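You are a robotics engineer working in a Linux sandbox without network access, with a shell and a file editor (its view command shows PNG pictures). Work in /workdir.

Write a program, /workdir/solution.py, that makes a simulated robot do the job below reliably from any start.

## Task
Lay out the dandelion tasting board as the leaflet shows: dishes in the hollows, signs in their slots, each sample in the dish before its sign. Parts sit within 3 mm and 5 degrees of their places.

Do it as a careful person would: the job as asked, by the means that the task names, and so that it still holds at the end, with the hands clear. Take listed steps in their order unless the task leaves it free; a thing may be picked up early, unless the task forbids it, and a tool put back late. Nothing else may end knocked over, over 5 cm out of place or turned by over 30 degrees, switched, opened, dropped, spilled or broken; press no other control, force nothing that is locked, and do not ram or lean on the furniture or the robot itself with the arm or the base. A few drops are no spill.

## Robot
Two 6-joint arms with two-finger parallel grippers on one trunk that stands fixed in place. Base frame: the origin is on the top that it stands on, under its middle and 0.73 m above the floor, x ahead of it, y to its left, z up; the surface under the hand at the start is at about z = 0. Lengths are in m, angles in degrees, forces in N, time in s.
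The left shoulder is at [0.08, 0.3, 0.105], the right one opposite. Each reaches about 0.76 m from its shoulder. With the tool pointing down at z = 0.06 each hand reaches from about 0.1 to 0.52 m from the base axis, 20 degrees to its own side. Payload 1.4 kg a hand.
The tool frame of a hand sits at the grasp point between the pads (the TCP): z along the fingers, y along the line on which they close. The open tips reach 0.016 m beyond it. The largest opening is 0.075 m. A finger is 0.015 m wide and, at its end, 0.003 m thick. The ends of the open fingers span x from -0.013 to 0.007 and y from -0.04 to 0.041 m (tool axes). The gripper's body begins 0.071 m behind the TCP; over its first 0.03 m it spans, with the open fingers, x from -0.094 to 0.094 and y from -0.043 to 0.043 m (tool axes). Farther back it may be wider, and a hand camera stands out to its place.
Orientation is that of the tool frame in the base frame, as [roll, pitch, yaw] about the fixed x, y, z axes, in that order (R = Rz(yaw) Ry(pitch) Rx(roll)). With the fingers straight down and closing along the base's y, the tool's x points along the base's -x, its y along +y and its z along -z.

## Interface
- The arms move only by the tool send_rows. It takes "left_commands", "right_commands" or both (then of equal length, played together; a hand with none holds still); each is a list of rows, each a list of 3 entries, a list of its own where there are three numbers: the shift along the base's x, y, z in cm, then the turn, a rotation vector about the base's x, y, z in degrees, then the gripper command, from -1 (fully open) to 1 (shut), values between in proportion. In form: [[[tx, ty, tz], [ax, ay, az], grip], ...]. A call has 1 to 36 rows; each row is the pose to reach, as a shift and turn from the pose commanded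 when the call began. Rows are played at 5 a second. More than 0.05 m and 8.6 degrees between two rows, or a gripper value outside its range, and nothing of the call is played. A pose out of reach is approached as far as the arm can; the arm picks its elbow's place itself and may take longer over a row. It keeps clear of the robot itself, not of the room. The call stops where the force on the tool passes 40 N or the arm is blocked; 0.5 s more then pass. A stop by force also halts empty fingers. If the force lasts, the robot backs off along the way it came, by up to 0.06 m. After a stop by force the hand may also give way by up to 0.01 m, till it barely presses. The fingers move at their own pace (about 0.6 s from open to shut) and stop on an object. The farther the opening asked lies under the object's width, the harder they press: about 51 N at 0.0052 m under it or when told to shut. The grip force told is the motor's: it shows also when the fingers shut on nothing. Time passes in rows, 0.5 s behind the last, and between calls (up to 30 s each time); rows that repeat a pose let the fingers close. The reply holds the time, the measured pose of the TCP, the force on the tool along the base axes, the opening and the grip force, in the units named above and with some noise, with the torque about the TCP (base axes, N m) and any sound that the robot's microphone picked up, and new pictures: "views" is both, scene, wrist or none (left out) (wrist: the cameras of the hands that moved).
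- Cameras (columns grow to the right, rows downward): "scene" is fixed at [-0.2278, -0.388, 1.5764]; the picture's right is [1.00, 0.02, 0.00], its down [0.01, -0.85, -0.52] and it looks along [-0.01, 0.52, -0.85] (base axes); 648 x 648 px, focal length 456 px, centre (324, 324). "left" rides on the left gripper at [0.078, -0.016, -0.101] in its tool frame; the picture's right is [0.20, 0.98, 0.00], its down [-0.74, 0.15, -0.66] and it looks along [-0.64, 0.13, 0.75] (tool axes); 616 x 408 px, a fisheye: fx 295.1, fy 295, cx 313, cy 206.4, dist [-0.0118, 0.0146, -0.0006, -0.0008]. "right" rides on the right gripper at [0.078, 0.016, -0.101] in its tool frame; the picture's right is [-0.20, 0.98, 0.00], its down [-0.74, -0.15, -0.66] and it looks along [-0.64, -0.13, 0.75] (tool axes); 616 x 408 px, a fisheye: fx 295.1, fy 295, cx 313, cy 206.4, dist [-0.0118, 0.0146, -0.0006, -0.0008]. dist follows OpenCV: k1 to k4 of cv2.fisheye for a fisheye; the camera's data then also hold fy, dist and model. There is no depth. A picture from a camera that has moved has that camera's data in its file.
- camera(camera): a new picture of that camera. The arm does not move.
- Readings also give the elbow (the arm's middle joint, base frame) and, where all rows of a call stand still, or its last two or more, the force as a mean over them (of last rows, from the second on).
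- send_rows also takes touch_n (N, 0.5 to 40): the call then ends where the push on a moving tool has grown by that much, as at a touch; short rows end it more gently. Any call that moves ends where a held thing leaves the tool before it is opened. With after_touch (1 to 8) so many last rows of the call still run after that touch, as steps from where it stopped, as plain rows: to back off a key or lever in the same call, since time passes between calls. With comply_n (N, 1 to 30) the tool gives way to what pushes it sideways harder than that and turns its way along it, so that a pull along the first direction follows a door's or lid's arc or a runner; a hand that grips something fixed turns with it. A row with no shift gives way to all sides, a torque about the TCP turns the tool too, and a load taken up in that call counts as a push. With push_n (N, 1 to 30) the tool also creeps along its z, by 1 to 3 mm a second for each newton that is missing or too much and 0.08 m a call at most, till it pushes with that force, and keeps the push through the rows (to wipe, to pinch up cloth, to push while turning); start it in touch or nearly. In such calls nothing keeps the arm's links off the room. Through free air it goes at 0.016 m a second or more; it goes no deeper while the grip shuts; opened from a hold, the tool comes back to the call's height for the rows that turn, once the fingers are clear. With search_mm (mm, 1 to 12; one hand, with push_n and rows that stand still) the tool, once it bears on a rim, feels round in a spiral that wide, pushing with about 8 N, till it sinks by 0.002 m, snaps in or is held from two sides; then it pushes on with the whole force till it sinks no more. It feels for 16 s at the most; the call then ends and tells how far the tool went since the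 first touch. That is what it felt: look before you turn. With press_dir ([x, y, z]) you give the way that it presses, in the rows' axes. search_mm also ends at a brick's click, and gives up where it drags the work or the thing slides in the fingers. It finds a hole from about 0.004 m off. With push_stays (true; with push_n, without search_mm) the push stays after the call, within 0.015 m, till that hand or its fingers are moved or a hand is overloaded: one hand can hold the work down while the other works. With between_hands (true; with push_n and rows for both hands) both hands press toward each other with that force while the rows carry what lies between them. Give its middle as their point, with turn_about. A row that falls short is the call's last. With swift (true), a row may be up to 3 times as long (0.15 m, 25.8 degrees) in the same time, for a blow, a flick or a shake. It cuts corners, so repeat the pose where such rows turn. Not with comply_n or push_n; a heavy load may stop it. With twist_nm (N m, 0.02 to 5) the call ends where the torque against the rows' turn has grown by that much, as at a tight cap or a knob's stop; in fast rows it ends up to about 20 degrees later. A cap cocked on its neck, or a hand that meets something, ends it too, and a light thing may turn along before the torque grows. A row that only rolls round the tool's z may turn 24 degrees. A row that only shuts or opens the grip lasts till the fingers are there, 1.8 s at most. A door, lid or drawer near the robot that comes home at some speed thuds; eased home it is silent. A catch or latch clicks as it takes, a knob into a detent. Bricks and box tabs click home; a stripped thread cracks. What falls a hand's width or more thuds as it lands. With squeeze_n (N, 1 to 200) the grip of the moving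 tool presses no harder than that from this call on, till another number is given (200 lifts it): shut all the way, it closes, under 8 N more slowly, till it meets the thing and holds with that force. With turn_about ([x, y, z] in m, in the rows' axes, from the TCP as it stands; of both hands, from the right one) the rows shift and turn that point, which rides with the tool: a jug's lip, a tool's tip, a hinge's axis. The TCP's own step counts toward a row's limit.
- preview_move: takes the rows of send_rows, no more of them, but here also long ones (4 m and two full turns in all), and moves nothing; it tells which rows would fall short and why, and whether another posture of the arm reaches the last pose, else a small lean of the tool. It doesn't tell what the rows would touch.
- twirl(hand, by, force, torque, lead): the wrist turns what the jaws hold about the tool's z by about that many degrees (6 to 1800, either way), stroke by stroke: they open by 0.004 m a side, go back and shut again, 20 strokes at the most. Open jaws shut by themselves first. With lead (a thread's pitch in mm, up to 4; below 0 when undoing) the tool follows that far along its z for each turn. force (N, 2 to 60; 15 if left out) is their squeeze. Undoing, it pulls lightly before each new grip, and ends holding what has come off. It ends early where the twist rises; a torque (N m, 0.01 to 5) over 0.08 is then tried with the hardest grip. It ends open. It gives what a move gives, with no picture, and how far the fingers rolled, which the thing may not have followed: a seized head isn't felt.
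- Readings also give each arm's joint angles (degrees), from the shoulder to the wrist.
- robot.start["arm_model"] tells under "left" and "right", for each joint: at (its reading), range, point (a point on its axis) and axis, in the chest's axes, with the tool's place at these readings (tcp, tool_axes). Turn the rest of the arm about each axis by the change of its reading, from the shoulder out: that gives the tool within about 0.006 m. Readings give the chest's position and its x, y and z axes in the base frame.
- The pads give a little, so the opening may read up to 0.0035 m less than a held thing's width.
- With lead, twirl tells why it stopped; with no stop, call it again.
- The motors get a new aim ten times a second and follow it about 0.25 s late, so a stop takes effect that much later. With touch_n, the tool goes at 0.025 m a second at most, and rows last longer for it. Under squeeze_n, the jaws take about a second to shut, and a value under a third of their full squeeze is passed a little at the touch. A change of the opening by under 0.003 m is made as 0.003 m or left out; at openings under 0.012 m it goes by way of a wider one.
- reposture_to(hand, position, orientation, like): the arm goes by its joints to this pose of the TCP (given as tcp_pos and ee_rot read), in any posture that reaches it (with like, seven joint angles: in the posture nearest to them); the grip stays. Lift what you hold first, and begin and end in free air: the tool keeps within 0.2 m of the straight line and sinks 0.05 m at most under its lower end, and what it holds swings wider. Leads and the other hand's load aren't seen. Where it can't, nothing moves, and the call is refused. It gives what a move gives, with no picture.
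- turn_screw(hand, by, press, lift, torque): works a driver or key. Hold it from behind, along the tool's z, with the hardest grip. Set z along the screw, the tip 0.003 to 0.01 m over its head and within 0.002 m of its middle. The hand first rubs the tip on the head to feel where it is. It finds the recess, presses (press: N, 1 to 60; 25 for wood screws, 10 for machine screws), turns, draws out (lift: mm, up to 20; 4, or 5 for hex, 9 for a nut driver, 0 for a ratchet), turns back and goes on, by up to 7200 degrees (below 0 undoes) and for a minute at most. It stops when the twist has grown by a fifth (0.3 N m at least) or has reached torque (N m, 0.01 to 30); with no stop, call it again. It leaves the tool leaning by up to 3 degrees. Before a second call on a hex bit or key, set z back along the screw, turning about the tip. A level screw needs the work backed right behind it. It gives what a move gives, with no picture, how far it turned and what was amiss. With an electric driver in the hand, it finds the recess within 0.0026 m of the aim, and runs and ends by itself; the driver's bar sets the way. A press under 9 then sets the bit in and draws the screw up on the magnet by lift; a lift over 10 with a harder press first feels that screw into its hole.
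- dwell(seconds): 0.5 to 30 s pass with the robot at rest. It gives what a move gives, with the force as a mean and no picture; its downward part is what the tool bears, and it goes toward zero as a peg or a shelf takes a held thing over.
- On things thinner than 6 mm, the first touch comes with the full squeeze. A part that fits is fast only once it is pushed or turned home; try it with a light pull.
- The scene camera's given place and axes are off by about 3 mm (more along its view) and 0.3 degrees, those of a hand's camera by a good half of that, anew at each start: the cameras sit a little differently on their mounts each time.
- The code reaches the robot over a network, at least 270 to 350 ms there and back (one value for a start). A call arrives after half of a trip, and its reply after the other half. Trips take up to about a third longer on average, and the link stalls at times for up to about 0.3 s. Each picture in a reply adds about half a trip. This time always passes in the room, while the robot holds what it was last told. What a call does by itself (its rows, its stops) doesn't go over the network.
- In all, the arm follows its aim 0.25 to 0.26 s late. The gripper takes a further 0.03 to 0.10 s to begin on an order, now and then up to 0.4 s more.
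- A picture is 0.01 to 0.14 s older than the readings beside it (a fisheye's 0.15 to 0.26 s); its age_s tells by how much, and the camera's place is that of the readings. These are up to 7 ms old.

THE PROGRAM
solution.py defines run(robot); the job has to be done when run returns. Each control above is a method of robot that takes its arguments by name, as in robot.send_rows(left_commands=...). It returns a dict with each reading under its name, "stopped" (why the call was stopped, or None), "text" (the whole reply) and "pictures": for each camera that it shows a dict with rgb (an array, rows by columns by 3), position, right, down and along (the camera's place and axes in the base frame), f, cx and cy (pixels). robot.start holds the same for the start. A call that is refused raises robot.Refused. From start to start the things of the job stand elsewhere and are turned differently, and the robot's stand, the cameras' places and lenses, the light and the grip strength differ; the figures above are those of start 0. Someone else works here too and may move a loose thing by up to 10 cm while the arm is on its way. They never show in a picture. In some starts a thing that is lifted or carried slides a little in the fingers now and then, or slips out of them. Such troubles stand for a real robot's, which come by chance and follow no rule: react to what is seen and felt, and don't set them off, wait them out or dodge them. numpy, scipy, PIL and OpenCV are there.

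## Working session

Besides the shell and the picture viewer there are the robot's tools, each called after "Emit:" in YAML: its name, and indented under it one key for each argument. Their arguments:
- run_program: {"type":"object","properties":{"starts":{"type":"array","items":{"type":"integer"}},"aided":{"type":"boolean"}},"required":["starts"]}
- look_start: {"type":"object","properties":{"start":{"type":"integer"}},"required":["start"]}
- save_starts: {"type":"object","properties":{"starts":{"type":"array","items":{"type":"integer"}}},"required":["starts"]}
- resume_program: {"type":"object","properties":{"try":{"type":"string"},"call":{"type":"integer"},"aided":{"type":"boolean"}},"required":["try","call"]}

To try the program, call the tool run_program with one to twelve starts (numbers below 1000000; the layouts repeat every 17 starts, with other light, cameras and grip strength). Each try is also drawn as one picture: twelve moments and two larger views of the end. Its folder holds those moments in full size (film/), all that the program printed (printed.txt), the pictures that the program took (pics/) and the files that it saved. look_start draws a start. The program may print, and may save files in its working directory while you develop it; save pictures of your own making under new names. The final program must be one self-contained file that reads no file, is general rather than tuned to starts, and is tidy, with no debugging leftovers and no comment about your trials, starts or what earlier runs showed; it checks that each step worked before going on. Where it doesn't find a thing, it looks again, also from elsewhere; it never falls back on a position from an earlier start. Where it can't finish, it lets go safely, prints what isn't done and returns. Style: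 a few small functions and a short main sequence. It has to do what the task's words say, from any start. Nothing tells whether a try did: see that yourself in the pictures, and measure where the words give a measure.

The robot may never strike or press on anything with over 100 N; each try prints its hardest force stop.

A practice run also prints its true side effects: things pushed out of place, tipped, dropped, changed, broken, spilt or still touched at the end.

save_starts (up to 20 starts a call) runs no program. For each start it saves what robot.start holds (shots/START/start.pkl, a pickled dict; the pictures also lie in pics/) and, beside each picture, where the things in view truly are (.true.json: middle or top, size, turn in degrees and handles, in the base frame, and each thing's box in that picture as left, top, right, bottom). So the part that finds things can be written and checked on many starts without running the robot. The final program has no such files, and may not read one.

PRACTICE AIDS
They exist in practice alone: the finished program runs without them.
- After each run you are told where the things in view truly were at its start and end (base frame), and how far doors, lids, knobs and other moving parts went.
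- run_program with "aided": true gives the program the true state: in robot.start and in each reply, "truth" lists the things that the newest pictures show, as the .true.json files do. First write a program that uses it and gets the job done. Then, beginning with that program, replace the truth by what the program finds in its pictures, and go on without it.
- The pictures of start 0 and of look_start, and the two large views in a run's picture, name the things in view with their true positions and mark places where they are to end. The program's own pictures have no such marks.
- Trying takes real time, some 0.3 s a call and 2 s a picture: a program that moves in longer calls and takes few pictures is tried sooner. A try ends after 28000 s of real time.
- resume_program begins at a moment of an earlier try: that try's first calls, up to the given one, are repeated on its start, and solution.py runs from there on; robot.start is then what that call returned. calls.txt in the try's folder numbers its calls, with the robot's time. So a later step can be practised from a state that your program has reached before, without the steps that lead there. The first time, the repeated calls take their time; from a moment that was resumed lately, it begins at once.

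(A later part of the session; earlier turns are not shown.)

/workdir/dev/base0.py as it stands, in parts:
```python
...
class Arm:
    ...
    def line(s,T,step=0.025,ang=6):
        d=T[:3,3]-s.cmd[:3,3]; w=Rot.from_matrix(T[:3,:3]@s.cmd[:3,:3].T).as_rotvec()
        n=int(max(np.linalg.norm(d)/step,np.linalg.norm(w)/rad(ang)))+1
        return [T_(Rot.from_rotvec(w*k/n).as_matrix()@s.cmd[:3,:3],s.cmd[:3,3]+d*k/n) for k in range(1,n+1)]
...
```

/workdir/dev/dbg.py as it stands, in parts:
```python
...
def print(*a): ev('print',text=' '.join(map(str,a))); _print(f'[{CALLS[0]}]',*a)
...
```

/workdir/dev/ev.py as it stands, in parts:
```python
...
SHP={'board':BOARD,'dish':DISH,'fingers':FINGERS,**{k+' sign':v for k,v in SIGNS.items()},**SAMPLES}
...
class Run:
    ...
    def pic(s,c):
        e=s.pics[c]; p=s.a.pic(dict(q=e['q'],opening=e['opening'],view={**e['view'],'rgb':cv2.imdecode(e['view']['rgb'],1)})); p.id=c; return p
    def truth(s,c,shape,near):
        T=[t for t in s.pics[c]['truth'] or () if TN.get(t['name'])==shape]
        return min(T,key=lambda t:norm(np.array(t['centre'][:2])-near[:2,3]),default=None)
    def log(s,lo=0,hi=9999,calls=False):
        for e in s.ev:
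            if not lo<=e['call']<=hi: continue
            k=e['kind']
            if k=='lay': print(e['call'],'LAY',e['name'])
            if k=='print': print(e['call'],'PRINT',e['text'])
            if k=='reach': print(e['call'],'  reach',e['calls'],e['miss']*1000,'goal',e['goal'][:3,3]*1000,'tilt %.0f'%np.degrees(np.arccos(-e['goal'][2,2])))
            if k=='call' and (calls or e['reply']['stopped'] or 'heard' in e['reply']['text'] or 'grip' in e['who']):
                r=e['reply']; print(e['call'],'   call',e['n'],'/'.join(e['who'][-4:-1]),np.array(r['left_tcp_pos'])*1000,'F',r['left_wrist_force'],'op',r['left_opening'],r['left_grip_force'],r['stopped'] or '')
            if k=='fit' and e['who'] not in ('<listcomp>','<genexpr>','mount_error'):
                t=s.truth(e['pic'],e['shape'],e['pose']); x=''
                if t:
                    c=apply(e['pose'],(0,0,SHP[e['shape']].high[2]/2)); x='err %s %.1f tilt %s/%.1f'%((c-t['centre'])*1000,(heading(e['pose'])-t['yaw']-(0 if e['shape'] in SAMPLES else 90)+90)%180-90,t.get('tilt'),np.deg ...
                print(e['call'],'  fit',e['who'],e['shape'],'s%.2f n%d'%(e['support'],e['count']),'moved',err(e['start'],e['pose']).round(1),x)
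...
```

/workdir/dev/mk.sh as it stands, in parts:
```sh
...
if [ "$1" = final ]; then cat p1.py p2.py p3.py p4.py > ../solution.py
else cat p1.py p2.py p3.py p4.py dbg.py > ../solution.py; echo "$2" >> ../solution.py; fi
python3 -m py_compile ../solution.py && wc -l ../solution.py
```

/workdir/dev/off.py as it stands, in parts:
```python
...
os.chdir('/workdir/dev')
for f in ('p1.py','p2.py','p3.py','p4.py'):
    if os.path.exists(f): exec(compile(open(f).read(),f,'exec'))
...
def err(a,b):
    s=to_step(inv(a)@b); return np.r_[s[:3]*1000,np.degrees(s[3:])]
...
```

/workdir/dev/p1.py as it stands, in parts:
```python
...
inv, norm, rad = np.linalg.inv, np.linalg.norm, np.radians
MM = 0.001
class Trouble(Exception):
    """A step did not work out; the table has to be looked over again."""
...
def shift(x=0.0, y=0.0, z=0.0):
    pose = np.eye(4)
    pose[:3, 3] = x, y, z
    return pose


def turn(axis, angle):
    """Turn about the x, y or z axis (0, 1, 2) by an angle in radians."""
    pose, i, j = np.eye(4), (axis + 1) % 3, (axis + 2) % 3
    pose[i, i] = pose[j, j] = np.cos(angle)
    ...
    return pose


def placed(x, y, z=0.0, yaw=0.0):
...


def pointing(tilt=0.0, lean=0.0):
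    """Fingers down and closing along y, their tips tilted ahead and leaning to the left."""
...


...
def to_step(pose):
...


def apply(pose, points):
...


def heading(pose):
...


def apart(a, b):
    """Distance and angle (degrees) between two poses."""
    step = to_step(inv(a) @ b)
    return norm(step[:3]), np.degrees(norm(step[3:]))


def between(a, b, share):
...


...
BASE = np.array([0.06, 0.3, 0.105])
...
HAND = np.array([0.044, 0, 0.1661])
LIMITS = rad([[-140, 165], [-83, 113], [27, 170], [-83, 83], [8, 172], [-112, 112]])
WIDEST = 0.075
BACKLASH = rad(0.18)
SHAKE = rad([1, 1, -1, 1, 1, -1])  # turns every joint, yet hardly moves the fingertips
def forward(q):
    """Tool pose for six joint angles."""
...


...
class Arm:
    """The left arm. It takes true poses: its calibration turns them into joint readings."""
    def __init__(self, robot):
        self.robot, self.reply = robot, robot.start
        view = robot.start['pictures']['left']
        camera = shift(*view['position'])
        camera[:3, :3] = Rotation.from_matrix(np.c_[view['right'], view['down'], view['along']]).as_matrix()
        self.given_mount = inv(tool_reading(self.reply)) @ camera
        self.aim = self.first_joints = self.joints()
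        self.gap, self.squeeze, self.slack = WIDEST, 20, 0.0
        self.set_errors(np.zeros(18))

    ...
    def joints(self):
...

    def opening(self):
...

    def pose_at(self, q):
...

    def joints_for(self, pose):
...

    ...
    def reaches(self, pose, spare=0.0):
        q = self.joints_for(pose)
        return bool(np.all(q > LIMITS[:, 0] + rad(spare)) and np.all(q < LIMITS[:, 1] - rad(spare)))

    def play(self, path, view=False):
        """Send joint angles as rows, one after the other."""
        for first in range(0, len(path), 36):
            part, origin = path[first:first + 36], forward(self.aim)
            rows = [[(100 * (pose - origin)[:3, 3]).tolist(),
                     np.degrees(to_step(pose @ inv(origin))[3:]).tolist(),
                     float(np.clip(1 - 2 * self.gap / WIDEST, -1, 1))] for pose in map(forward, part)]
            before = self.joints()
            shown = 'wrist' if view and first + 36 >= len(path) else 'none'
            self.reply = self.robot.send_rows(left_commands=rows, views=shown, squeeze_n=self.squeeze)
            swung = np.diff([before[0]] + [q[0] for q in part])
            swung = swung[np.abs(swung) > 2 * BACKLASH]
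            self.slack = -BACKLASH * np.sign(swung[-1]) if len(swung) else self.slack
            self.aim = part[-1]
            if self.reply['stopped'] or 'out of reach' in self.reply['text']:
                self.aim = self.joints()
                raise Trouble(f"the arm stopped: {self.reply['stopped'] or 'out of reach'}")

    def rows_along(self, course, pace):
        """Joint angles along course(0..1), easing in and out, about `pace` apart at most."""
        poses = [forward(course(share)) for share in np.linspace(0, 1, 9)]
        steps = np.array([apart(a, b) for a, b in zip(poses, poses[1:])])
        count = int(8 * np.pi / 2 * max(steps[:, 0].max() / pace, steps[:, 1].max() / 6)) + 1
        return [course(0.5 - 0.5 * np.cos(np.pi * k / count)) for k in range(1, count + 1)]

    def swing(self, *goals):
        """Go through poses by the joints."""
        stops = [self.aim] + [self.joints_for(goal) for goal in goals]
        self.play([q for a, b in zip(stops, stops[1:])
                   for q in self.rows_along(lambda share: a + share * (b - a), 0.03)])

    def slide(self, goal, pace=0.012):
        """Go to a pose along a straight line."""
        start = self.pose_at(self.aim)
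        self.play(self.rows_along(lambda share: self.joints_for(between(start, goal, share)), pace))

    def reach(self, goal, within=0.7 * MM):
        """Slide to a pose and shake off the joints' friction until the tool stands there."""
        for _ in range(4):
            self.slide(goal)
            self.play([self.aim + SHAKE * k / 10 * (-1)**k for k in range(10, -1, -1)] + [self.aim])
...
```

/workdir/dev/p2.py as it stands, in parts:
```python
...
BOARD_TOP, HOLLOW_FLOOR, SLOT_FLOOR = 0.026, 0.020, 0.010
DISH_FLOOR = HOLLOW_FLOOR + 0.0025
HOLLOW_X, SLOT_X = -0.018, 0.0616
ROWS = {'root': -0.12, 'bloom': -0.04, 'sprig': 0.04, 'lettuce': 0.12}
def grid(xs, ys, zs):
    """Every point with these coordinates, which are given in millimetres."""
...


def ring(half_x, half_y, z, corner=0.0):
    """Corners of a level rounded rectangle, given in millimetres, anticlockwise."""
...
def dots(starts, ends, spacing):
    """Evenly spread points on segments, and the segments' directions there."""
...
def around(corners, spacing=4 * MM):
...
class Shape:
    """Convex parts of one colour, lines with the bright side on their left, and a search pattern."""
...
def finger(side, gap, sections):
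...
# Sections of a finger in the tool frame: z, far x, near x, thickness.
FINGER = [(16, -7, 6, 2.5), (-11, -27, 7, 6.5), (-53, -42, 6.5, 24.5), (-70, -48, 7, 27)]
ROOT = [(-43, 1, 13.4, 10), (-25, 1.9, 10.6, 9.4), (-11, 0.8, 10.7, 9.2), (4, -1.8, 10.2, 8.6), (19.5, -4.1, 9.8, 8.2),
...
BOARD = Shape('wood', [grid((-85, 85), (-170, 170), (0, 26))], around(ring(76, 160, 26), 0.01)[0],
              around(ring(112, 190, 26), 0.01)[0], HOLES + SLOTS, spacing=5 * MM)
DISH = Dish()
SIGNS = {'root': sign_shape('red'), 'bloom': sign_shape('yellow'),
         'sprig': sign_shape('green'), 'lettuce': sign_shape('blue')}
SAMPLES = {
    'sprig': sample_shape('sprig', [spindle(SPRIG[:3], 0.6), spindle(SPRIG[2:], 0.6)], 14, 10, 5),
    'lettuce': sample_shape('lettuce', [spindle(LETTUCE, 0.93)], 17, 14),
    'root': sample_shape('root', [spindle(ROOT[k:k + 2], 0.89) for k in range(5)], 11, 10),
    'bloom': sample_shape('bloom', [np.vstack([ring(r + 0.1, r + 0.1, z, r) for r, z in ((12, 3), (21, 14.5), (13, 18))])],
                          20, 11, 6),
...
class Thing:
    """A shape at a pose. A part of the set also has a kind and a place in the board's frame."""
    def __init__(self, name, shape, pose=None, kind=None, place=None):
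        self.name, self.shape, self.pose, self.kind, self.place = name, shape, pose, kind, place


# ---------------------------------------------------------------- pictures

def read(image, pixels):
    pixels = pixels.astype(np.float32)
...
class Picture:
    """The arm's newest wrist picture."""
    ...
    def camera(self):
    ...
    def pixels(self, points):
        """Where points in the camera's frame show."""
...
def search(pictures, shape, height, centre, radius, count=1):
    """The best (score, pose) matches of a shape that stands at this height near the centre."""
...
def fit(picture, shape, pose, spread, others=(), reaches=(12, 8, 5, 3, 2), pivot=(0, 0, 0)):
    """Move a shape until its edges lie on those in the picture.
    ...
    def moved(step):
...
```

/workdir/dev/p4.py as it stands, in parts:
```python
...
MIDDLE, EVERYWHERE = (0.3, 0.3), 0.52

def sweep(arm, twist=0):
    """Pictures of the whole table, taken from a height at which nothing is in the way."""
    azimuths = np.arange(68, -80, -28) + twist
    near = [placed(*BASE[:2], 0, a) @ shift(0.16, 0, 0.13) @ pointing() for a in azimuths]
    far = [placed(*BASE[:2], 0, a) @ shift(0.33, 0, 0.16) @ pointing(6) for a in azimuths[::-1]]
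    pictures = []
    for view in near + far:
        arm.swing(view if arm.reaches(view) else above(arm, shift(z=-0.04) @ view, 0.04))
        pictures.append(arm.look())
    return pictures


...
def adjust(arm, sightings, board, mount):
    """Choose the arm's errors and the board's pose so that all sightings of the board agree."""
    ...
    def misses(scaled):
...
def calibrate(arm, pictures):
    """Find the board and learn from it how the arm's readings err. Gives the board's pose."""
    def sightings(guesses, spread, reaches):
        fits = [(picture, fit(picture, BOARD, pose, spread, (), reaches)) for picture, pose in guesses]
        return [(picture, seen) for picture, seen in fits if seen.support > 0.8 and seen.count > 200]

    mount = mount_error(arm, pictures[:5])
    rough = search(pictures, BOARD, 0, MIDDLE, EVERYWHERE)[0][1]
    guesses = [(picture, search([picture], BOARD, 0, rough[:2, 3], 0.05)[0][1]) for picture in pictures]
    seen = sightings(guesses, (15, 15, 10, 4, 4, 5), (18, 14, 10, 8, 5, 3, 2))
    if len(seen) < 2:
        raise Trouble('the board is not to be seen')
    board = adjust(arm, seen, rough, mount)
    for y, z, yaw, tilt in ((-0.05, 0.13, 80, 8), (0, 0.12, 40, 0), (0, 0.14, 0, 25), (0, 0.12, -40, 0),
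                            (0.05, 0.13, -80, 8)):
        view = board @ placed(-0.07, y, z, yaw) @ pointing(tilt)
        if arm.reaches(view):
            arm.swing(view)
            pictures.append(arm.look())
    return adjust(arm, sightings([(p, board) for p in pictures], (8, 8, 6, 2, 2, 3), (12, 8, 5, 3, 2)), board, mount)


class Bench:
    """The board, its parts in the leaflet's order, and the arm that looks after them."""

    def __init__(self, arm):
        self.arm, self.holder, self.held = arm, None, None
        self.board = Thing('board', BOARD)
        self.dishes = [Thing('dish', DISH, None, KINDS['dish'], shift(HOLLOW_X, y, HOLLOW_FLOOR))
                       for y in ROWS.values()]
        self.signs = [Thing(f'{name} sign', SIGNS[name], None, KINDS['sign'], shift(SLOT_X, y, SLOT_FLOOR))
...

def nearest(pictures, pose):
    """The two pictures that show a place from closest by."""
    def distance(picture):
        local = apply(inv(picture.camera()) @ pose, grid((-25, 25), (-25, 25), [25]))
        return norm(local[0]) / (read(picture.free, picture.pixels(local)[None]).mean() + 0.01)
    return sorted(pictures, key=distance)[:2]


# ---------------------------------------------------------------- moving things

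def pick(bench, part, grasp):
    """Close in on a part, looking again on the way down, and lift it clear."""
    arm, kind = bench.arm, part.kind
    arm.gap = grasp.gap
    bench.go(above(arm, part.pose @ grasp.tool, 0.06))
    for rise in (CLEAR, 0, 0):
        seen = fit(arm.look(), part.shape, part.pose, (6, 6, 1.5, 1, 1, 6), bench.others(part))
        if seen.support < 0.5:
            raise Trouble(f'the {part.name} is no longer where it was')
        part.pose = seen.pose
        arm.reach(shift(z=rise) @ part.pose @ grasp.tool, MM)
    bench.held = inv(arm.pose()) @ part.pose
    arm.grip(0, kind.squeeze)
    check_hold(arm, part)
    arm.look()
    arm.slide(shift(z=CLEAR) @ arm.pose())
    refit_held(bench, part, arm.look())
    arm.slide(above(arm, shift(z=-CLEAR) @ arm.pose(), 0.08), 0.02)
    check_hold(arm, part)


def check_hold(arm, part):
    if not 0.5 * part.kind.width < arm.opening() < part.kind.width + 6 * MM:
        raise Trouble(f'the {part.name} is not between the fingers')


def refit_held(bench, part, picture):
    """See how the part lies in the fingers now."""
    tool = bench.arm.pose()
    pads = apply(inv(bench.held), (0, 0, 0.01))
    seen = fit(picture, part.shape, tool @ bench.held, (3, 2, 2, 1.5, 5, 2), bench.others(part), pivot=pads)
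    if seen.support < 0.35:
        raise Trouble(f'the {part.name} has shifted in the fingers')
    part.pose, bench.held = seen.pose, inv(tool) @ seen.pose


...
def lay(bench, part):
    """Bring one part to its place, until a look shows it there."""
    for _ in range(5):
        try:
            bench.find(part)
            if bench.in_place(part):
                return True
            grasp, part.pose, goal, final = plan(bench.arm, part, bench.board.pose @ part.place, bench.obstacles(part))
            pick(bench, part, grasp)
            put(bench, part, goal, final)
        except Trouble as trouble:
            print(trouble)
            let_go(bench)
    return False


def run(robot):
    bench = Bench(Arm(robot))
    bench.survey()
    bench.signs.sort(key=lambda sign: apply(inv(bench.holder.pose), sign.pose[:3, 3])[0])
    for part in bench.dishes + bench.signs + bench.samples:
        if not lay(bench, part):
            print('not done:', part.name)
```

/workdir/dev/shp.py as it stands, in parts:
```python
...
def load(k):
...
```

```bash
cd /workdir/dev; cat > t21.py <<'E'
exec(open('ev.py').read().split("if __name__")[0])
def oth(e): return [Thing(n,SHP.get(n,HOLDER),T) for n,T in e['others']]
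for n in ('011_start0','011_start1','011_start3','011_start15'):
    R=Run(n); F=[e for e in R.ev if e['kind']=='fit']; G=[e['call'] for e in R.ev if e['kind']=='call' and e['who'][-3:-1]==['pick','grip']]+[1e9]
    for g,g2 in zip(G,G[1:]):
        H=[e for e in F if e['who']=='refit_held' and g<e['call']<g2]; pk=[e for e in F if e['who']=='pick' and e['call']<g][-1]; k=pk['shape']
        if k not in SAMPLES or not H or g+1 not in R.pics or pk['pose'][2,3]>.01: continue
        p=R.pic(g+1); T=placed(*pk['pose'][:2,3],0,heading(pk['pose'])); f=fit(p,SAMPLES[k],T,(4,3,.5,.5,.5,5),oth(pk)); h0=inv(R.a.pose_at(p.joints))@f.pose; rows=[]
        for e in H[:-1]:
            b=[x for x in F if x['who']=='sight_board' and x['pic']==e['pic']]
            if not b: continue
            off=apply(b[0]['pose'],(0,0,.013))-R.truth(e['pic'],'board',e['pose'])['centre']; t=R.truth(e['pic'],k,e['pose']); p=R.pic(e['pic']); T=R.a.pose_at(p.joints)@h0; o=[]
            for sp in (None,(1,.5,1,.5,1.5,1),(2,1,2,1,4,1.5)):
                P=T if sp is None else fit(p,SAMPLES[k],T,sp,oth(e),pivot=apply(inv(h0),(0,0,.01))).pose
                o+=[*((apply(P,(0,0,{'lettuce':.014,'bloom':.0095}.get(k,.01)))-t['centre']-off)*1000),(heading(P)-t['yaw']+180)%360-180 if k!='bloom' else 0,err(T,P)[4]]
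            rows.append(o)
        if rows: print(n[4:],g,k,'s%.2f'%f.support,*np.mean(rows,0).reshape(3,5).round(1))
E
python3 t21.py; grep -h -o "out of reach.\{0,200\}" ../runs/011_start15/calls.txt | head -3; python3 - <<'E'
import pickle
for e in pickle.load(open('/workdir/runs/011_start15/ev.pkl','rb'))['ev']:
    if e['kind']=='call' and 'out of reach' in e['reply']['text']: print(e['reply']['text'][-420:])
E
```

```text
start0 636 sprig s0.59 [-33.8  -7.4  -1.9 176.9   0. ] [-33.9  -7.5  -2.  177.   -0.2] [-34.   -7.6  -2.  176.9  -1.1]
start0 801 lettuce s0.77 [-2.4  0.2 -0.7  0.9  0. ] [-2.2  0.2 -1.2  0.5 -0.2] [-2.   0.5 -2.2  0.2 -1.4]
start1 650 sprig s0.60 [-33.   -3.5  -1.5 177.    0. ] [-33.   -3.6  -1.4 177.   -0.3] [-33.2  -3.7  -1.4 177.   -1.6]
start1 804 lettuce s0.78 [-0.3  0.2 -0.9 -0.5  0. ] [-0.5  0.3 -1.2 -0.3 -0.3] [-0.5  0.7 -2.3 -0.5 -2. ]
start1 1303 bloom s0.87 [-1.1 -0.4 -1.4  0.   0. ] [-1.1 -0.5 -1.4  0.   0.1] [-1.3 -0.7 -1.5  0.   0.7]
start3 586 sprig s0.84 [ 1.3 -0.2 -0.5 -0.6 -0. ] [ 1.4 -0.2 -0.6 -0.5  0. ] [ 1.4 -0.1 -0.7 -0.4  0.2]
start3 746 lettuce s0.82 [-0.5  0.1 -0.8  2.9  0. ] [-0.5  0.4 -1.   0.9 -0.2] [-0.4  0.6 -2.1  0.1 -2. ]
start15 726 sprig s0.97 [ 1.2 -1.  -0.3  0.2 -0. ] [ 1.1 -1.  -0.3  0.2  0. ] [ 1.  -1.  -0.3  0.3  0.1]
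]
right_ee_rot: [-179.5, -0.8, -179.7]
right_wrist_force: [0.5, 0.5, 0.2]
right_wrist_torque: [0.01, -0.04, 0.0]
right_opening: 0.0751
right_grip_force: 0.2
right_joint angles: [0.2, 25.7, 0.0, 73.6, 81.4, 90.5, -0.1]
right_elbow: [0.1951, -0.3, 0.3431]
left joints allow a turn about the tool's z of: [110.0, -130.0]
chest position: [0.0001, -0.0, 0.1048]
chest axes: [[1.0, 0.0, 0.0], [0.0, 1.0, 0.0], [0.0, 0.0, 1.0]]
```

```bash
cd /workdir/dev; cp p4.py p4_old.py; python3 - <<'E'
def sub(f,a,b):
    s=open(f).read(); assert a in s,(f,a); open(f,'w').write(s.replace(a,b))
sub('p1.py',"self.aim = self.first_joints = self.joints()\n","self.aim = self.sent = self.first_joints = self.joints()\n        self.sag = np.zeros(6)  # how far each joint has to be told beyond its aim\n")
sub('p1.py',"LIMITS = rad([[-140, 165], [-83, 113], [27, 170], [-83, 83], [8, 172], [-112, 112]])","LOWEST, HIGHEST = rad([-140, -83, 27, -83, 8, -112]), rad([165, 113, 170, 83, 172, 112])")
sub('p1.py',"np.all(q > LIMITS[:, 0] + rad(spare)) and np.all(q < LIMITS[:, 1] - rad(spare))","np.all(q > LOWEST + rad(spare)) and np.all(q < HIGHEST - rad(spare))")
sub('p1.py','''def apart(a, b):''','''def level(pose, z=0.0):
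    return placed(*pose[:2, 3], z, heading(pose))


def apart(a, b):''')
s=open('p1.py').read(); s=s[:s.index('    def play(self')]+'''    def play(self, path, view=False):
        """Send joint angles as rows, one after the other."""
        for first in range(0, len(path), 36):
            aims, origin = path[first:first + 36], forward(self.sent)
            orders = np.clip(aims + self.sag, LOWEST - rad(1), HIGHEST + rad(1))
            rows = [[(100 * (pose - origin)[:3, 3]).tolist(),
                     np.degrees(to_step(pose @ inv(origin))[3:]).tolist(),
                     float(np.clip(1 - 2 * self.gap / WIDEST, -1, 1))] for pose in map(forward, orders)]
            swung = np.diff(np.r_[self.sent[0], orders[:, 0]])
            swung = swung[np.abs(swung) > 2 * BACKLASH]
            self.slack = -BACKLASH * np.sign(swung[-1]) if len(swung) else self.slack
            shown = 'wrist' if view and first + 36 >= len(path) else 'none'
            self.reply = self.robot.send_rows(left_commands=rows, views=shown, squeeze_n=self.squeeze)
            self.aim, self.sent = aims[-1], orders[-1]
            if self.reply['stopped']:
                self.aim = self.sent = self.joints()
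                raise Trouble(self.reply['stopped'])

    def rows_along(self, course, pace):
        """Joint angles along course(0..1), easing in and out, about `pace` apart at most."""
        poses = [forward(course(share)) for share in np.linspace(0, 1, 9)]
        steps = np.array([apart(a, b) for a, b in zip(poses, poses[1:])])
        count = int(8 * np.pi / 2 * max(steps[:, 0].max() / pace, steps[:, 1].max() / 6)) + 1
        return [course(0.5 - 0.5 * np.cos(np.pi * k / count)) for k in range(1, count + 1)]

    def line_to(self, goal, pace):
        start = self.pose_at(self.aim)
        return self.rows_along(lambda share: self.joints_for(between(start, goal, share)), pace)

    def slide(self, goal, pace=0.012):
        """Go to a pose along a straight line."""
        self.play(self.line_to(goal, pace))

    def swing(self, *goals):
        """Go through poses by the joints, and take a picture at the last."""
        stops = [self.aim] + [self.joints_for(goal) for goal in goals]
        path = [q for a, b in zip(stops, stops[1:]) for q in self.rows_along(lambda share: a + share * (b - a), 0.03)]
        self.play(path + stops[-1:] * 4, view=True)
        return Picture(self)

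    def settle(self, goal, learn=0.6, pace=0.012):
        """Slide to a pose, shake off the joints' friction and take a picture.

        The share `learn` of what the joints then lack is made up for in later moves.
        """
        path = self.line_to(goal, pace)
        self.play(path + [path[-1] + SHAKE * k / 10 * (-1)**k for k in range(10, -1, -1)] + path[-1:], view=True)
        self.sag = np.clip(self.sag + learn * (self.aim - self.joints()), -rad(2.5), rad(2.5))
        self.slack = 0.0
        return Picture(self)

    def grip(self, gap, squeeze=20):
        self.gap, self.squeeze = gap, squeeze
        self.play([self.aim] * 6)

    def look(self):
        self.play([self.aim], view=True)
        return Picture(self)
'''; open('p1.py','w').write(s)
sub('p2.py',"HOLLOW_FLOOR + 0.0025","HOLLOW_FLOOR + 0.004")
sub('p2.py',"FINGER = [(16, -7, 6, 2.5), (-11, -27, 7, 6.5)","FINGER = [(16, -7, 6, 2.5), (-11, -27, 7, 6.5)")
sub('p2.py','''        self.name, self.shape, self.pose, self.kind, self.place = name, shape, pose, kind, place
''','''        self.name, self.shape, self.pose, self.kind, self.place = name, shape, pose, kind, place

    def covers(self, pose):
        """Whether a pose lies over or under this thing."""
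        return bool(np.all(np.abs(apply(inv(self.pose), pose[:3, 3]))[:2] < self.shape.high[:2]))
''')
E
cat > p3.py <<'E'


# ---------------------------------------------------------------- grasps and ways

# width, squeeze (N) and tips (their height on it): how a part is held; depth: how far it sinks into
# its place; rest: its height before it is moved; period: the turn that leaves it unchanged;
# spares (mm of opening), offsets (mm along it) and tilts: the grasps to choose from, best first.
Kind = collections.namedtuple('Kind', 'width squeeze tips depth rest period spares offsets tilts')
KINDS = {
    'dish': Kind(0.052, 25, 0.011, 0.006, 0, 180, (20, 10), (0, -15, -30), (0, 10, 20, 30, 37, 44)),
    'sign': Kind(0.046, 45, 0.047, 0.016, 0.006, 360, (8,), (1,), (20, 10, 26, 32, 38, 43, 48)),
    'sprig': Kind(0.030, 4, 0.007, 0.018, 0, 360, (20, 10, 4), (3,), (0, 10, -8)),
    'lettuce': Kind(0.034, 4, 0.013, 0.018, 0, 360, (20, 10, 3), (2,), (0, 10, -8)),
    'root': Kind(0.019, 5, 0.006, 0.018, 0, 360, (22, 12), (-3,), (0, 10, -8)),
    'bloom': Kind(0.037, 4, 0.006, 0.018, 0, 30, (20, 10), (0,), (0, 10, -8)),
}
Grasp = collections.namedtuple('Grasp', 'tool gap cost')
CLEAR = 0.032  # straight rise that frees the fingers of a part, or a part of its place
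TIPS = shift(z=-FINGER[0][0] * MM)
BODY = np.r_[grid(range(-94, 11, 26), range(-43, 44, 14), (-71, -101)),
             grid([94], range(-42, 11, 13), [-87]), grid([108], range(-42, 11, 13), [-104])]
STAND = [grid((-72, 72), (-72, 72), (0, 100)), np.r_[ring(68, 68, 0, 67), ring(68, 68, 135, 67), ring(9, 9, 200)]]
ROBOT = [Thing('mast', Shape(None, [grid((-45, 45), (-45, 45), (0, 600))]), np.eye(4)),
         Thing('shoulder', Shape(None, STAND), shift(*BASE[:2]))]
HOLDER = Shape(None, [grid((-45, 45), (-55, 55), (0, 20))])
LEAFLET = Shape(None, [np.r_[grid((100, 300), (-270, 270), [0]), grid((235, 300), (-270, 270), [266])]])


def grasps_of(kind):
    """Tool poses on a part; the steeper and the more central, the cheaper."""
    flips = (0, 180) if kind.period == 360 else (0,)
    leans = (0, 12, -12) if kind is KINDS['dish'] else (0,)
    return [Grasp(placed(0, 0, kind.tips, flip) @ shift(offset * MM) @ pointing(tilt, lean) @ TIPS,
                  kind.width + spare * MM,
                  abs(tilt - kind.tilts[0]) + abs(offset) / 3 + 3 * abs(lean) + (kind.spares[0] - spare))
            for flip, offset, tilt, lean, spare
            in itertools.product(flips, kind.offsets, kind.tilts, leans, kind.spares)]


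@functools.lru_cache
def gripper_points(*gaps):
    blades = [finger(side, gap, FINGER) for side in (-1, 1) for gap in gaps]
    return np.vstack([BODY] + [dots(b[:-4], b[4:], 6 * MM)[0] for b in blades] + blades)


def clearance(points, obstacles):
    """The least distance of points from the table and from other things; negative inside them."""
    least = points[:, 2].min()
    for thing in obstacles:
        local = apply(inv(thing.pose), points)
        if np.maximum(thing.shape.low - local, local - thing.shape.high).max(1).min() < 0.03:
            for part in thing.shape.parts:
                least = min(least, (local @ part.equations[:, :3].T + part.equations[:, 3]).max(1).min())
    return least


def usable(arm, kind, pose, grasps, obstacles, release=False):
    """For each grasp that the arm can reach without a collision: (cost, the part's frame)."""
    found = {}
    for key, grasp in grasps.items():
        gaps = [kind.width + 3 * MM] if release else np.linspace(grasp.gap, kind.width, 3)
        for angle in range(0, 360, kind.period):
            frame = pose @ turn(2, rad(angle))
            tool = frame @ grasp.tool
            if arm.reaches(tool, 2) and arm.reaches(shift(z=CLEAR) @ tool, 2):
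                room = clearance(apply(tool, gripper_points(*gaps)), obstacles)
                cost = grasp.cost + 8 * max(4 - room / MM, 0) + 4 * abs(arm.joints_for(tool)[5])
                if room > -1.2 * MM and cost < found.get(key, [np.inf])[0]:
                    found[key] = cost, frame
    return found


def footprint(shape):
    return around(ring(*shape.high[:2] / MM, 16), 0.01)[0]


def free_spots(part, obstacles):
    """Poses on the bare table near the robot, the nearest to the part first."""
    spots = [placed(*BASE[:2], 0, azimuth) @ placed(radius, 0, 0, yaw) for radius in np.arange(0.17, 0.42, 0.03)
             for azimuth in np.arange(-70, 71, 1.7 / radius) for yaw in range(0, 360, 20)]
    body = footprint(part.shape)
    for spot in sorted(spots, key=lambda spot: norm((spot - part.pose)[:2, 3])):
        if clearance(apply(spot, body), obstacles) > 0.015:
            yield spot


def cheapest(starts, ends):
    return min(((starts[key][0] + ends[key][0], key) for key in starts if key in ends), default=None)


def plan(arm, part, goal, obstacles):
    """A grasp, the part's frame, and where to take it: to the goal, or to a spot to regrasp it."""
    grasps = dict(enumerate(grasps_of(part.kind)))
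    steep = {key: g for key, g in grasps.items() if part.kind is not KINDS['dish'] or g.tool[2, 2] < -0.93}
    picks = usable(arm, part.kind, part.pose, grasps, obstacles)
    puts = usable(arm, part.kind, goal, steep, obstacles, release=True)
    if cheapest(picks, puts):
        key = cheapest(picks, puts)[1]
        return grasps[key], picks[key][1], puts[key][1]
    options = []
    for spot in free_spots(part, obstacles) if picks and puts and part.kind is not KINDS['sign'] else ():
        downs = usable(arm, part.kind, spot, {key: grasps[key] for key in picks}, obstacles, release=True)
        ups = downs and usable(arm, part.kind, spot, {key: grasps[key] for key in puts}, obstacles)
        if ups:
            (first, key), (second, _) = cheapest(picks, downs), cheapest(ups, puts)
            options.append((first + second, len(options), grasps[key], picks[key][1], downs[key][1]))
        if len(options) == 25:
            break
    if not options:
        raise Trouble(f'no grasp takes the {part.name} to its place')
    return min(options)[2:]


def above(arm, tool, rise):
    """The tool raised, and drawn toward the robot as far as its reach demands."""
    inward = BASE[:2] - tool[:2, 3]
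    for back, less in sorted(itertools.product(np.arange(0, 0.1, 0.01), repeat=2), key=lambda p: p[0] + 2.5 * p[1]):
        raised = shift(*(back * inward / norm(inward)), max(rise - less, CLEAR)) @ tool
        if arm.reaches(raised):
            return raised
    return tool


def drawn_in(arm, tool):
    """The same turn of the arm and of the wrist, with the hand high up and close to the robot."""
    q = arm.joints_for(tool)
    q[1:5] = arm.joints_for(shift(BASE[0] + 0.25, BASE[1], 0.175) @ pointing(12))[1:5]
    return arm.pose_at(q)


def travel(arm, goal, obstacles, load):
    """Go by the shortest of a few ways on which the hand and its load keep clear of everything."""
    here = arm.pose_at(arm.aim)
    points = np.r_[gripper_points(round(max(arm.gap, arm.opening()), 3)), load]
    first, last = drawn_in(arm, here), drawn_in(arm, goal)

    def badness(way):
        stops = [arm.joints_for(pose) for pose in [here] + way]
        course = [a + share * (b - a) for a, b in zip(stops, stops[1:])
                  for share in np.arange(0, 1, 0.06 / (np.abs(b - a)[:5].max() + 0.3 * abs(b - a)[5] + 0.06))]
        room = np.array([clearance(apply(arm.pose_at(q), points), obstacles) for q in course]) / MM
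        return np.sum(np.maximum(12 - room, 0)**2) + 20 * len(way)

    return arm.swing(*min([[goal], [first, goal], [last, goal], [first, last, goal]], key=badness))
E
python3 - <<'E'
s=open('/workdir/dev/p4_old.py').read()
head=s[:s.index('class Bench:')]
head=head.replace('''def sweep(arm, twist=0):
    """Pictures of the whole table, taken from a height at which nothing is in the way."""
    azimuths = np.arange(68, -80, -28) + twist
    near = [placed(*BASE[:2], 0, a) @ shift(0.16, 0, 0.13) @ pointing() for a in azimuths]
    far = [placed(*BASE[:2], 0, a) @ shift(0.33, 0, 0.16) @ pointing(6) for a in azimuths[::-1]]
    pictures = []
    for view in near + far:
        arm.swing(view if arm.reaches(view) else above(arm, shift(z=-0.04) @ view, 0.04))
        pictures.append(arm.look())
    return pictures
''','''def overviews(arm, twist=0, tilt=6):
    """Tool poses that show the whole table, at a height at which nothing is in the way."""
    azimuths = np.arange(68, -80, -28) + twist
    near = [placed(*BASE[:2], 0, a) @ shift(0.16, 0, 0.13) @ pointing() for a in azimuths]
    far = [placed(*BASE[:2], 0, a) @ shift(0.3 + 0.005 * tilt, 0, 0.16) @ pointing(tilt) for a in azimuths[::-1]]
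    return [view if arm.reaches(view) else above(arm, shift(z=-0.04) @ view, 0.04) for view in near + far]
''').replace('''            arm.swing(view)
            pictures.append(arm.look())
    return adjust(arm, sightings([(p, board) for p in pictures],''','''            pictures = pictures + [arm.swing(view)]
    return adjust(arm, sightings([(p, board) for p in pictures],''')
open('/workdir/dev/p4.py','w').write(head+'''def nearest(pictures, pose):
    """The two pictures that show a place from closest by."""
    def distance(picture):
        local = apply(inv(picture.camera()) @ pose, grid((-25, 25), (-25, 25), [25]))
        return norm(local[0]) / (read(picture.free, picture.pixels(local)[None]).mean() + 0.01)
    return sorted(pictures, key=distance)[:2]


def view_of(arm, pose):
    """A tool pose from which a place shows just beyond the fingertips."""
    offset = pose[:2, 3] - BASE[:2]
    facing = placed(*BASE[:2], 0, np.degrees(np.arctan2(offset[1], offset[0])))
    views = [facing @ shift(np.clip(norm(offset) - 0.02, 0.13, 0.44), 0, 0.115) @ pointing(tilt)
             for tilt in range(0, 40, 4)]
    return next(filter(arm.reaches, views), views[-1])


class Bench:
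    """The board, its parts in the leaflet's order, and the arm that looks after them."""

    def __init__(self, arm):
        self.arm, self.load, self.held = arm, None, None
        self.board, self.holder = Thing('board', BOARD), Thing('holder', HOLDER)
        self.dishes = [Thing(f'dish for the {name}', DISH, None, KINDS['dish'], shift(HOLLOW_X, y, HOLLOW_FLOOR))
                       for name, y in ROWS.items()]
        self.signs = [Thing(f'{name} sign', SIGNS[name], None, KINDS['sign'], shift(SLOT_X, y, SLOT_FLOOR))
                      for name, y in ROWS.items()]
        self.samples = [Thing(name, shape, None, KINDS[name], shift(HOLLOW_X, ROWS[name], DISH_FLOOR))
                        for name, shape in SAMPLES.items()]
        self.parts = self.dishes + self.signs + self.samples

    def others(self, thing):
        return [t for t in self.parts + [self.board, self.holder] if t is not thing and t.pose is not None]

    def obstacles(self, part):
        """What the fingers must not touch; the board counts only up to the floor of its hollows."""
        sunk = Thing('board', BOARD, shift(z=HOLLOW_FLOOR - BOARD_TOP) @ self.board.pose)
        return [t for t in self.others(part) if t is not self.board] + [sunk] + ROBOT

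    def dish_under(self, part, pose):
        dishes = [dish for dish in self.dishes if dish.pose is not None and dish.covers(pose)]
        return dishes[0] if dishes and part in self.samples else None

    def go(self, goal):
        """Travel to a tool pose and take a picture there."""
        leaflet = Thing('leaflet', LEAFLET, self.board.pose)
        load = apply(self.held, self.load.shape.corners) if self.load else np.zeros((0, 3))
        return travel(self.arm, goal, self.others(self.load) + [leaflet] + ROBOT, load)

    def follow(self, base, pose):
        """Give the board or the holder a new pose; what stands on it goes along."""
        for part in self.parts:
            if part is not self.load and part.pose is not None and base.covers(part.pose):
                part.pose = pose @ inv(base.pose) @ part.pose
        base.pose = pose

    def survey(self):
        pictures = [self.arm.swing(view) for view in overviews(self.arm)]
        self.board.pose = calibrate(self.arm, pictures)
        for part in self.parts:
            part.pose = next(iter(self.candidates(part, pictures, MIDDLE, EVERYWHERE)), None)
        for sign in self.signs:
            if sign.pose is None:
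                self.find(sign)
        poses = np.array([sign.pose for sign in self.signs])
        self.holder.pose = level(poses.mean(0))
        self.signs.sort(key=lambda sign: apply(inv(self.holder.pose), sign.pose[:3, 3])[0])

    def sweep(self, twist):
        """Look over the whole table again, also for a board that has been moved."""
        self.arm.gap = WIDEST
        pictures = [self.go(view) for view in overviews(self.arm, twist, 16)]
        rough = search(pictures, BOARD, 0, self.board.pose[:2, 3], 0.13)[0][1]
        seen = max((fit(picture, BOARD, rough, (15, 15, 1, 0.3, 0.3, 5), (), (18, 12, 8, 5, 3, 2))
                    for picture in pictures), key=lambda seen: seen.count)
        if seen.support > 0.5:
            self.follow(self.board, level(seen.pose))
        return pictures

    def sight_board(self, picture):
        """The board's pose as it appears from here, which takes up what the calibration misses."""
        seen = fit(picture, BOARD, self.board.pose, (4, 4, 1, 0.3, 0.3, 1), self.others(self.board), (8, 5, 3, 2))
        if seen.support < 0.55:
            raise Trouble('the board is no longer where it was')
        self.follow(self.board, level(seen.pose))
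        return seen.pose

    def sight_place(self, part, picture):
        """A part's place as it appears from here; that of a sample goes by its dish as well."""
        place = self.sight_board(picture) @ part.place
        dish = self.dish_under(part, place)
        if dish is None:
            return place
        seen = fit(picture, DISH, place @ shift(z=HOLLOW_FLOOR - DISH_FLOOR), (2, 2, 1, 0.5, 0.5, 1),
                   self.others(dish), (8, 5, 3, 2))
        if seen.support < 0.55:
            raise Trouble(f'the {dish.name} is no longer in its hollow')
        return between(place, seen.pose @ shift(z=DISH_FLOOR - HOLLOW_FLOOR), 0.5)

    def candidates(self, part, pictures, centre, radius):
        """Poses that the part may have, the likeliest first."""
        found = []
        for height, on_board in ((part.kind.rest, False), (part.place[2, 3], True)):
            if not on_board or norm(self.board.pose[:2, 3] - centre) < radius + 0.19:
                found += [(score, pose) for score, pose in search(pictures, part.shape, height, centre, radius, 6)
                          if score > (0.17 if part.shape is DISH else 0.45) and self.board.covers(pose) == on_board]
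        twins = [t.pose for t in self.others(part) if t.shape is part.shape]
        rated = []
        for score, pose in found:
            if all(norm((pose - twin)[:2, 3]) > 0.035 for twin in twins):
                best = max((self.match(part, picture, pose) for picture in nearest(pictures, pose)),
                           key=lambda seen: seen.support)
                rated.append((score + best.support, best))
        return [seen.pose for _, seen in sorted(rated, key=lambda r: -r[0]) if seen.support > 0.6]

    def match(self, part, picture, pose):
        """Fit a part near a rough pose; a long sample is tried both ways round and is greener at its tip."""
        def rating(seen):
            ends = apply(inv(picture.camera()) @ seen.pose, grid((-35, -32, 32, 35), [0], [11]))
            blue = read(picture.tint, picture.pixels(ends)[None])[0, :, 1]
            return seen.support + 0.5 * (blue[:2].mean() - blue[2:].mean())

        ways = (0, 180) if part in self.samples and part.kind.period == 360 else (0,)
        starts = [pose @ turn(2, rad(way)) @ shift(-part.shape.bulk) for way in ways]
        return max((self.refit(part, picture, start, (16, 12, 8, 5, 3, 2)) for start in starts), key=rating)

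    def refit(self, part, picture, pose, reaches=(12, 8, 5, 3, 2)):
        """Fit a resting part; the outline of a sample tells too little about its height."""
        spread = (8, 8, 0.5, 0.5, 0.5, 10) if part in self.samples else (8, 8, 2, 1.5, 1.5, 10)
        return fit(picture, part.shape, pose, spread, self.others(part), reaches)

    def spot(self, part, picture, guess):
        """The part's pose if this picture shows it near the guess."""
        seen = self.refit(part, picture, guess)
        if seen.support > 0.8:
            return seen.pose
        return next(iter(self.candidates(part, [picture], guess[:2, 3], 0.07)), None)

    def find(self, part):
        """Look for a part where it was last seen, else all over the table. Gives the picture."""
        before = part.pose
        guesses = [] if before is None else [before]
        for twist in (0, 12, None):
            for guess in guesses[:3]:
                self.arm.gap = WIDEST
                picture = self.go(view_of(self.arm, guess))
                pose = self.spot(part, picture, guess)
                if pose is not None:
                    if self.in_holder(part, before) and abs(pose[2, 3] - before[2, 3]) < 5 * MM:
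                        self.follow(self.holder, level(pose @ inv(before) @ self.holder.pose))
                    part.pose = pose
                    return picture
            part.pose = None
            if twist is not None:
                guesses = self.candidates(part, self.sweep(twist), MIDDLE, EVERYWHERE)
        raise Trouble(f'the {part.name} is not to be seen')

    def in_holder(self, part, pose):
        known = pose is not None and self.holder.pose is not None
        return part in self.signs and known and pose[2, 2] > 0.95 and self.holder.covers(pose)

    def in_place(self, part, picture):
        """Whether the picture, which shows the part, shows it in its place."""
        if not self.board.covers(part.pose):
            return False
        pose, middle = part.pose, shift(z=part.shape.high[2] / 2)
        place = self.sight_place(part, picture)
        part.pose = pose
        offset = (pose @ middle - place @ middle)[:3, 3] / MM
        angle = min(apart(place @ turn(2, rad(a)), pose)[1] for a in range(0, 360, part.kind.period))
        if part in self.samples:
            return norm(offset[:2]) < 2.6 and (angle < 4.5 or part.name == 'bloom')
        return norm(offset[:2]) < 3.5 and abs(offset[2]) < 2.5 and angle < 7
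''')
E
cat > p5.py <<'E'


# ---------------------------------------------------------------- moving things

NUDGES = [(0, 0), (1.5, 0), (-1.5, 0), (0, 1.5), (0, -1.5), (3, 0), (-3, 0)]  # mm, to feel for a hole


def grasp_frame(bench, part):
    """The frame to grasp a part by: in a dish the fingers have room only along its walls."""
    dish = bench.dish_under(part, part.pose)
    if dish is None or part.name == 'bloom':
        return part.pose
    local = inv(dish.pose) @ part.pose
    return dish.pose @ placed(local[0, 3], 0, local[2, 3] + 2.5 * MM, 180 * round(heading(local) / 180))


def take_hold(bench, part, grasp):
    """Close in on a part, looking again on the way down, and grip it."""
    arm, guess = bench.arm, part.pose

    def look_again(picture):
        seen = bench.refit(part, picture, guess)
        if seen.support < 0.55:
            raise Trouble(f'the {part.name} is no longer where it was')
        part.pose = seen.pose
        return grasp_frame(bench, part) @ grasp.tool

    arm.gap = grasp.gap
    tool = look_again(bench.go(above(arm, grasp_frame(bench, part) @ grasp.tool, 0.06)))
    tool = look_again(arm.settle(shift(z=CLEAR) @ tool, 1))
    for learn in (0.6, 0.3, 0):
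        tool = look_again(arm.settle(tool, learn))
        if apart(arm.pose(), tool)[0] < 2 * MM:
            break
    arm.grip(0, part.kind.squeeze)
    bench.load, bench.held = part, inv(arm.pose()) @ part.pose
    if not holds(bench):
        raise Trouble(f'the {part.name} is not between the fingers')
    if part in bench.samples:
        bench.held = inv(arm.pose()) @ bench.refit(part, arm.look(), part.pose).pose


def holds(bench):
    width = bench.load.kind.width if bench.load else np.inf
    return 0.6 * width < bench.arm.opening() < width + 6 * MM and bench.arm.reply['left_grip_force'] > 1.5


def sight_load(bench, picture):
    """The pose of the held part in the tool's frame, for it may slide in the fingers."""
    part, tool = bench.load, bench.arm.pose()
    if not holds(bench):
        raise Trouble(f'the {part.name} has left the fingers')

    def slid(down, pitch):
        held = shift(z=0.01 + down) @ turn(1, rad(pitch)) @ shift(z=-0.01) @ bench.held
        return fit(picture, part.shape, tool @ held, (2.5, 1.5, 2.5, 1, 4, 1.5), bench.others(part),
                   pivot=apply(inv(held), (0, 0, 0.01)))

    seen = slid(0, 0)
    if seen.support < 0.75:
        best = max((slid(down, pitch) for down in (0, 5 * MM) for pitch in (-30, -15, 0, 15, 30)),
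                   key=lambda other: other.support)
        if best.support > seen.support + 0.1:
            seen, bench.held = best, inv(tool) @ best.pose
    if seen.support < 0.45:
        raise Trouble(f'the {part.name} has shifted in the fingers')
    part.pose = seen.pose
    return inv(tool) @ seen.pose


def rise(arm, height):
    start = arm.pose_at(arm.aim)
    arm.play(arm.line_to(shift(z=CLEAR) @ start, 0.012))
    arm.slide(above(arm, start, height), 0.02)


def carry_to(bench, goal):
    """Lift the held part and lower it to a goal, steering by what the camera sees."""
    arm, part = bench.arm, bench.load
    spin = inv(bench.board.pose @ part.place) @ goal
    on_board, guided = bench.board.covers(goal), part not in bench.samples

    def aim(picture):
        held = sight_load(bench, picture)
        tool = (bench.sight_place(part, picture) @ spin if on_board else goal) @ inv(held)
        if not arm.reaches(tool):
            raise Trouble(f'the {part.name} cannot be put down as it is held')
        return tool

    def hover(tool, height, offset):
        for learn in (0.6, 0.5, 0.4, 0.4):
            tool = aim(arm.settle(offset @ shift(z=height) @ tool, learn))
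            if norm((arm.pose() - offset @ tool)[:2, 3]) < 0.9 * MM:
                break
        return tool

    rise(arm, 0.08 if part in bench.signs else 0.065)
    tool = aim(bench.go(above(arm, goal @ inv(bench.held), 0.07 if part in bench.signs else 0.05)))
    tool = aim(arm.settle(shift(z=part.kind.depth + 0.01) @ tool, 1))
    if not on_board:
        arm.settle(tool, 0)
    elif not guided:
        tool = hover(tool, part.kind.depth + 3 * MM, np.eye(4))
        hover(tool, (4 if part.name == 'lettuce' else 1) * MM, np.eye(4))
    else:
        for nudge in NUDGES:
            offset = shift(*MM * np.array(nudge))
            tool = hover(tool, part.kind.depth + 3 * MM, offset)
            arm.settle(offset @ shift(z=-2 * MM) @ tool, 0)
            if (arm.pose() - tool)[2, 3] < 0.45 * part.kind.depth:
                return
        raise Trouble(f'the {part.name} does not go in')


def let_go(bench):
    """Open the fingers a little and rise; where a dish's walls stop them, try again higher up."""
    arm, part = bench.arm, bench.load
    tight = part and bench.dish_under(part, part.pose)
    for _ in range(4 if part else 0):
        gap = min(arm.opening() + (3 if tight else 6) * MM, WIDEST)
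        arm.grip(gap)
        if not tight or arm.opening() > gap - 0.6 * MM:
            break
        arm.grip(0, part.kind.squeeze)
        arm.settle(shift(z=2.5 * MM) @ arm.pose_at(arm.aim), 0)
    bench.load = None
    rise(arm, 0.065)


def draw_holder(bench):
    """If some sign is hard to reach, draw the holder a little closer by its nearest sign."""
    arm, holder, kind = bench.arm, bench.holder, KINDS['sign']
    signs = [sign for sign in bench.signs if bench.in_holder(sign, sign.pose)]
    grasps = dict(enumerate(grasps_of(kind)))
    easy = {key: grasp for key, grasp in grasps.items() if grasp.cost < 15}
    if all(usable(arm, kind, sign.pose, easy, []) for sign in signs):
        return

    def stretch(change, sign):
        tool = shift(z=CLEAR) @ change @ sign.pose @ grasps[0].tool
        return norm(tool[:3, 3] - tool[:3, :3] @ HAND - BASE)

    def is_free(change):
        ways = [between(holder.pose, change @ holder.pose, share) for share in (0.5, 1)]
        rest = [thing for thing in bench.others(holder) if thing not in signs]
        return clearance(np.vstack([apply(way, footprint(HOLDER)) for way in ways]), rest) > 8 * MM

    changes = [holder.pose @ placed(x, y, 0, yaw) @ inv(holder.pose) for yaw in range(-20, 21, 5)
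               for x, y, _ in grid(range(-36, 37, 6), range(-36, 37, 6), [0]) if np.hypot(x, y) < 0.037]
    changes.sort(key=lambda change: max(stretch(change, sign) for sign in signs))
    change = next(filter(is_free, changes), np.eye(4))
    sign = min(signs, key=lambda sign: stretch(np.eye(4), sign))
    bench.find(sign)
    picks = usable(arm, kind, sign.pose, grasps, bench.obstacles(sign))
    if not picks:
        raise Trouble('the signs are out of reach')
    take_hold(bench, sign, grasps[cheapest(picks, picks)[1]])
    start = arm.pose()
    for _ in range(2):
        arm.settle(change @ start, 0, 0.004)
    bench.follow(holder, level(arm.pose() @ inv(start) @ holder.pose))
    sign.pose = arm.pose() @ bench.held
    arm.settle(level(arm.pose() @ inv(start)) @ start, 0)
    let_go(bench)


def attempt(bench, part):
    """Look at a part, and unless it is in its place take it there or nearer. Tells if it was."""
    if bench.in_place(part, bench.find(part)):
        return True
    pose, part.pose = part.pose, grasp_frame(bench, part)
    grasp, frame, goal = plan(bench.arm, part, bench.board.pose @ part.place, bench.obstacles(part))
    part.pose = pose @ inv(part.pose) @ frame
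    take_hold(bench, part, grasp)
    carry_to(bench, goal)
    let_go(bench)
    return False


def lay(bench, part):
    """Bring one part to its place, until a look shows it there."""
    for _ in range(6):
        try:
            if attempt(bench, part):
                return True
        except Trouble as trouble:
            print(trouble)
            if bench.load:
                bench.load.pose = level(bench.arm.pose() @ bench.held, part.kind.rest)
            let_go(bench)
    return False


def run(robot):
    bench = Bench(Arm(robot))
    bench.survey()
    for part in bench.dishes + bench.signs + bench.samples:
        if part is bench.signs[0]:
            draw_holder(bench)
        if not lay(bench, part):
            print('not done:', part.name)
E
sed -i 's/p4.py dbg.py/p4.py p5.py dbg.py/; s/p4.py > /p4.py p5.py > /' mk.sh; sed -i "s/'p4.py')/'p4.py','p5.py')/" off.py; cat mk.sh
```

```text
#!/bin/bash
# mk.sh final | mk.sh dev "extra python"
cd /workdir/dev
if [ "$1" = final ]; then cat p1.py p2.py p3.py p4.py p5.py > ../solution.py
else cat p1.py p2.py p3.py p4.py p5.py dbg.py > ../solution.py; echo "$2" >> ../solution.py; fi
python3 -m py_compile ../solution.py && wc -l ../solution.py
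```

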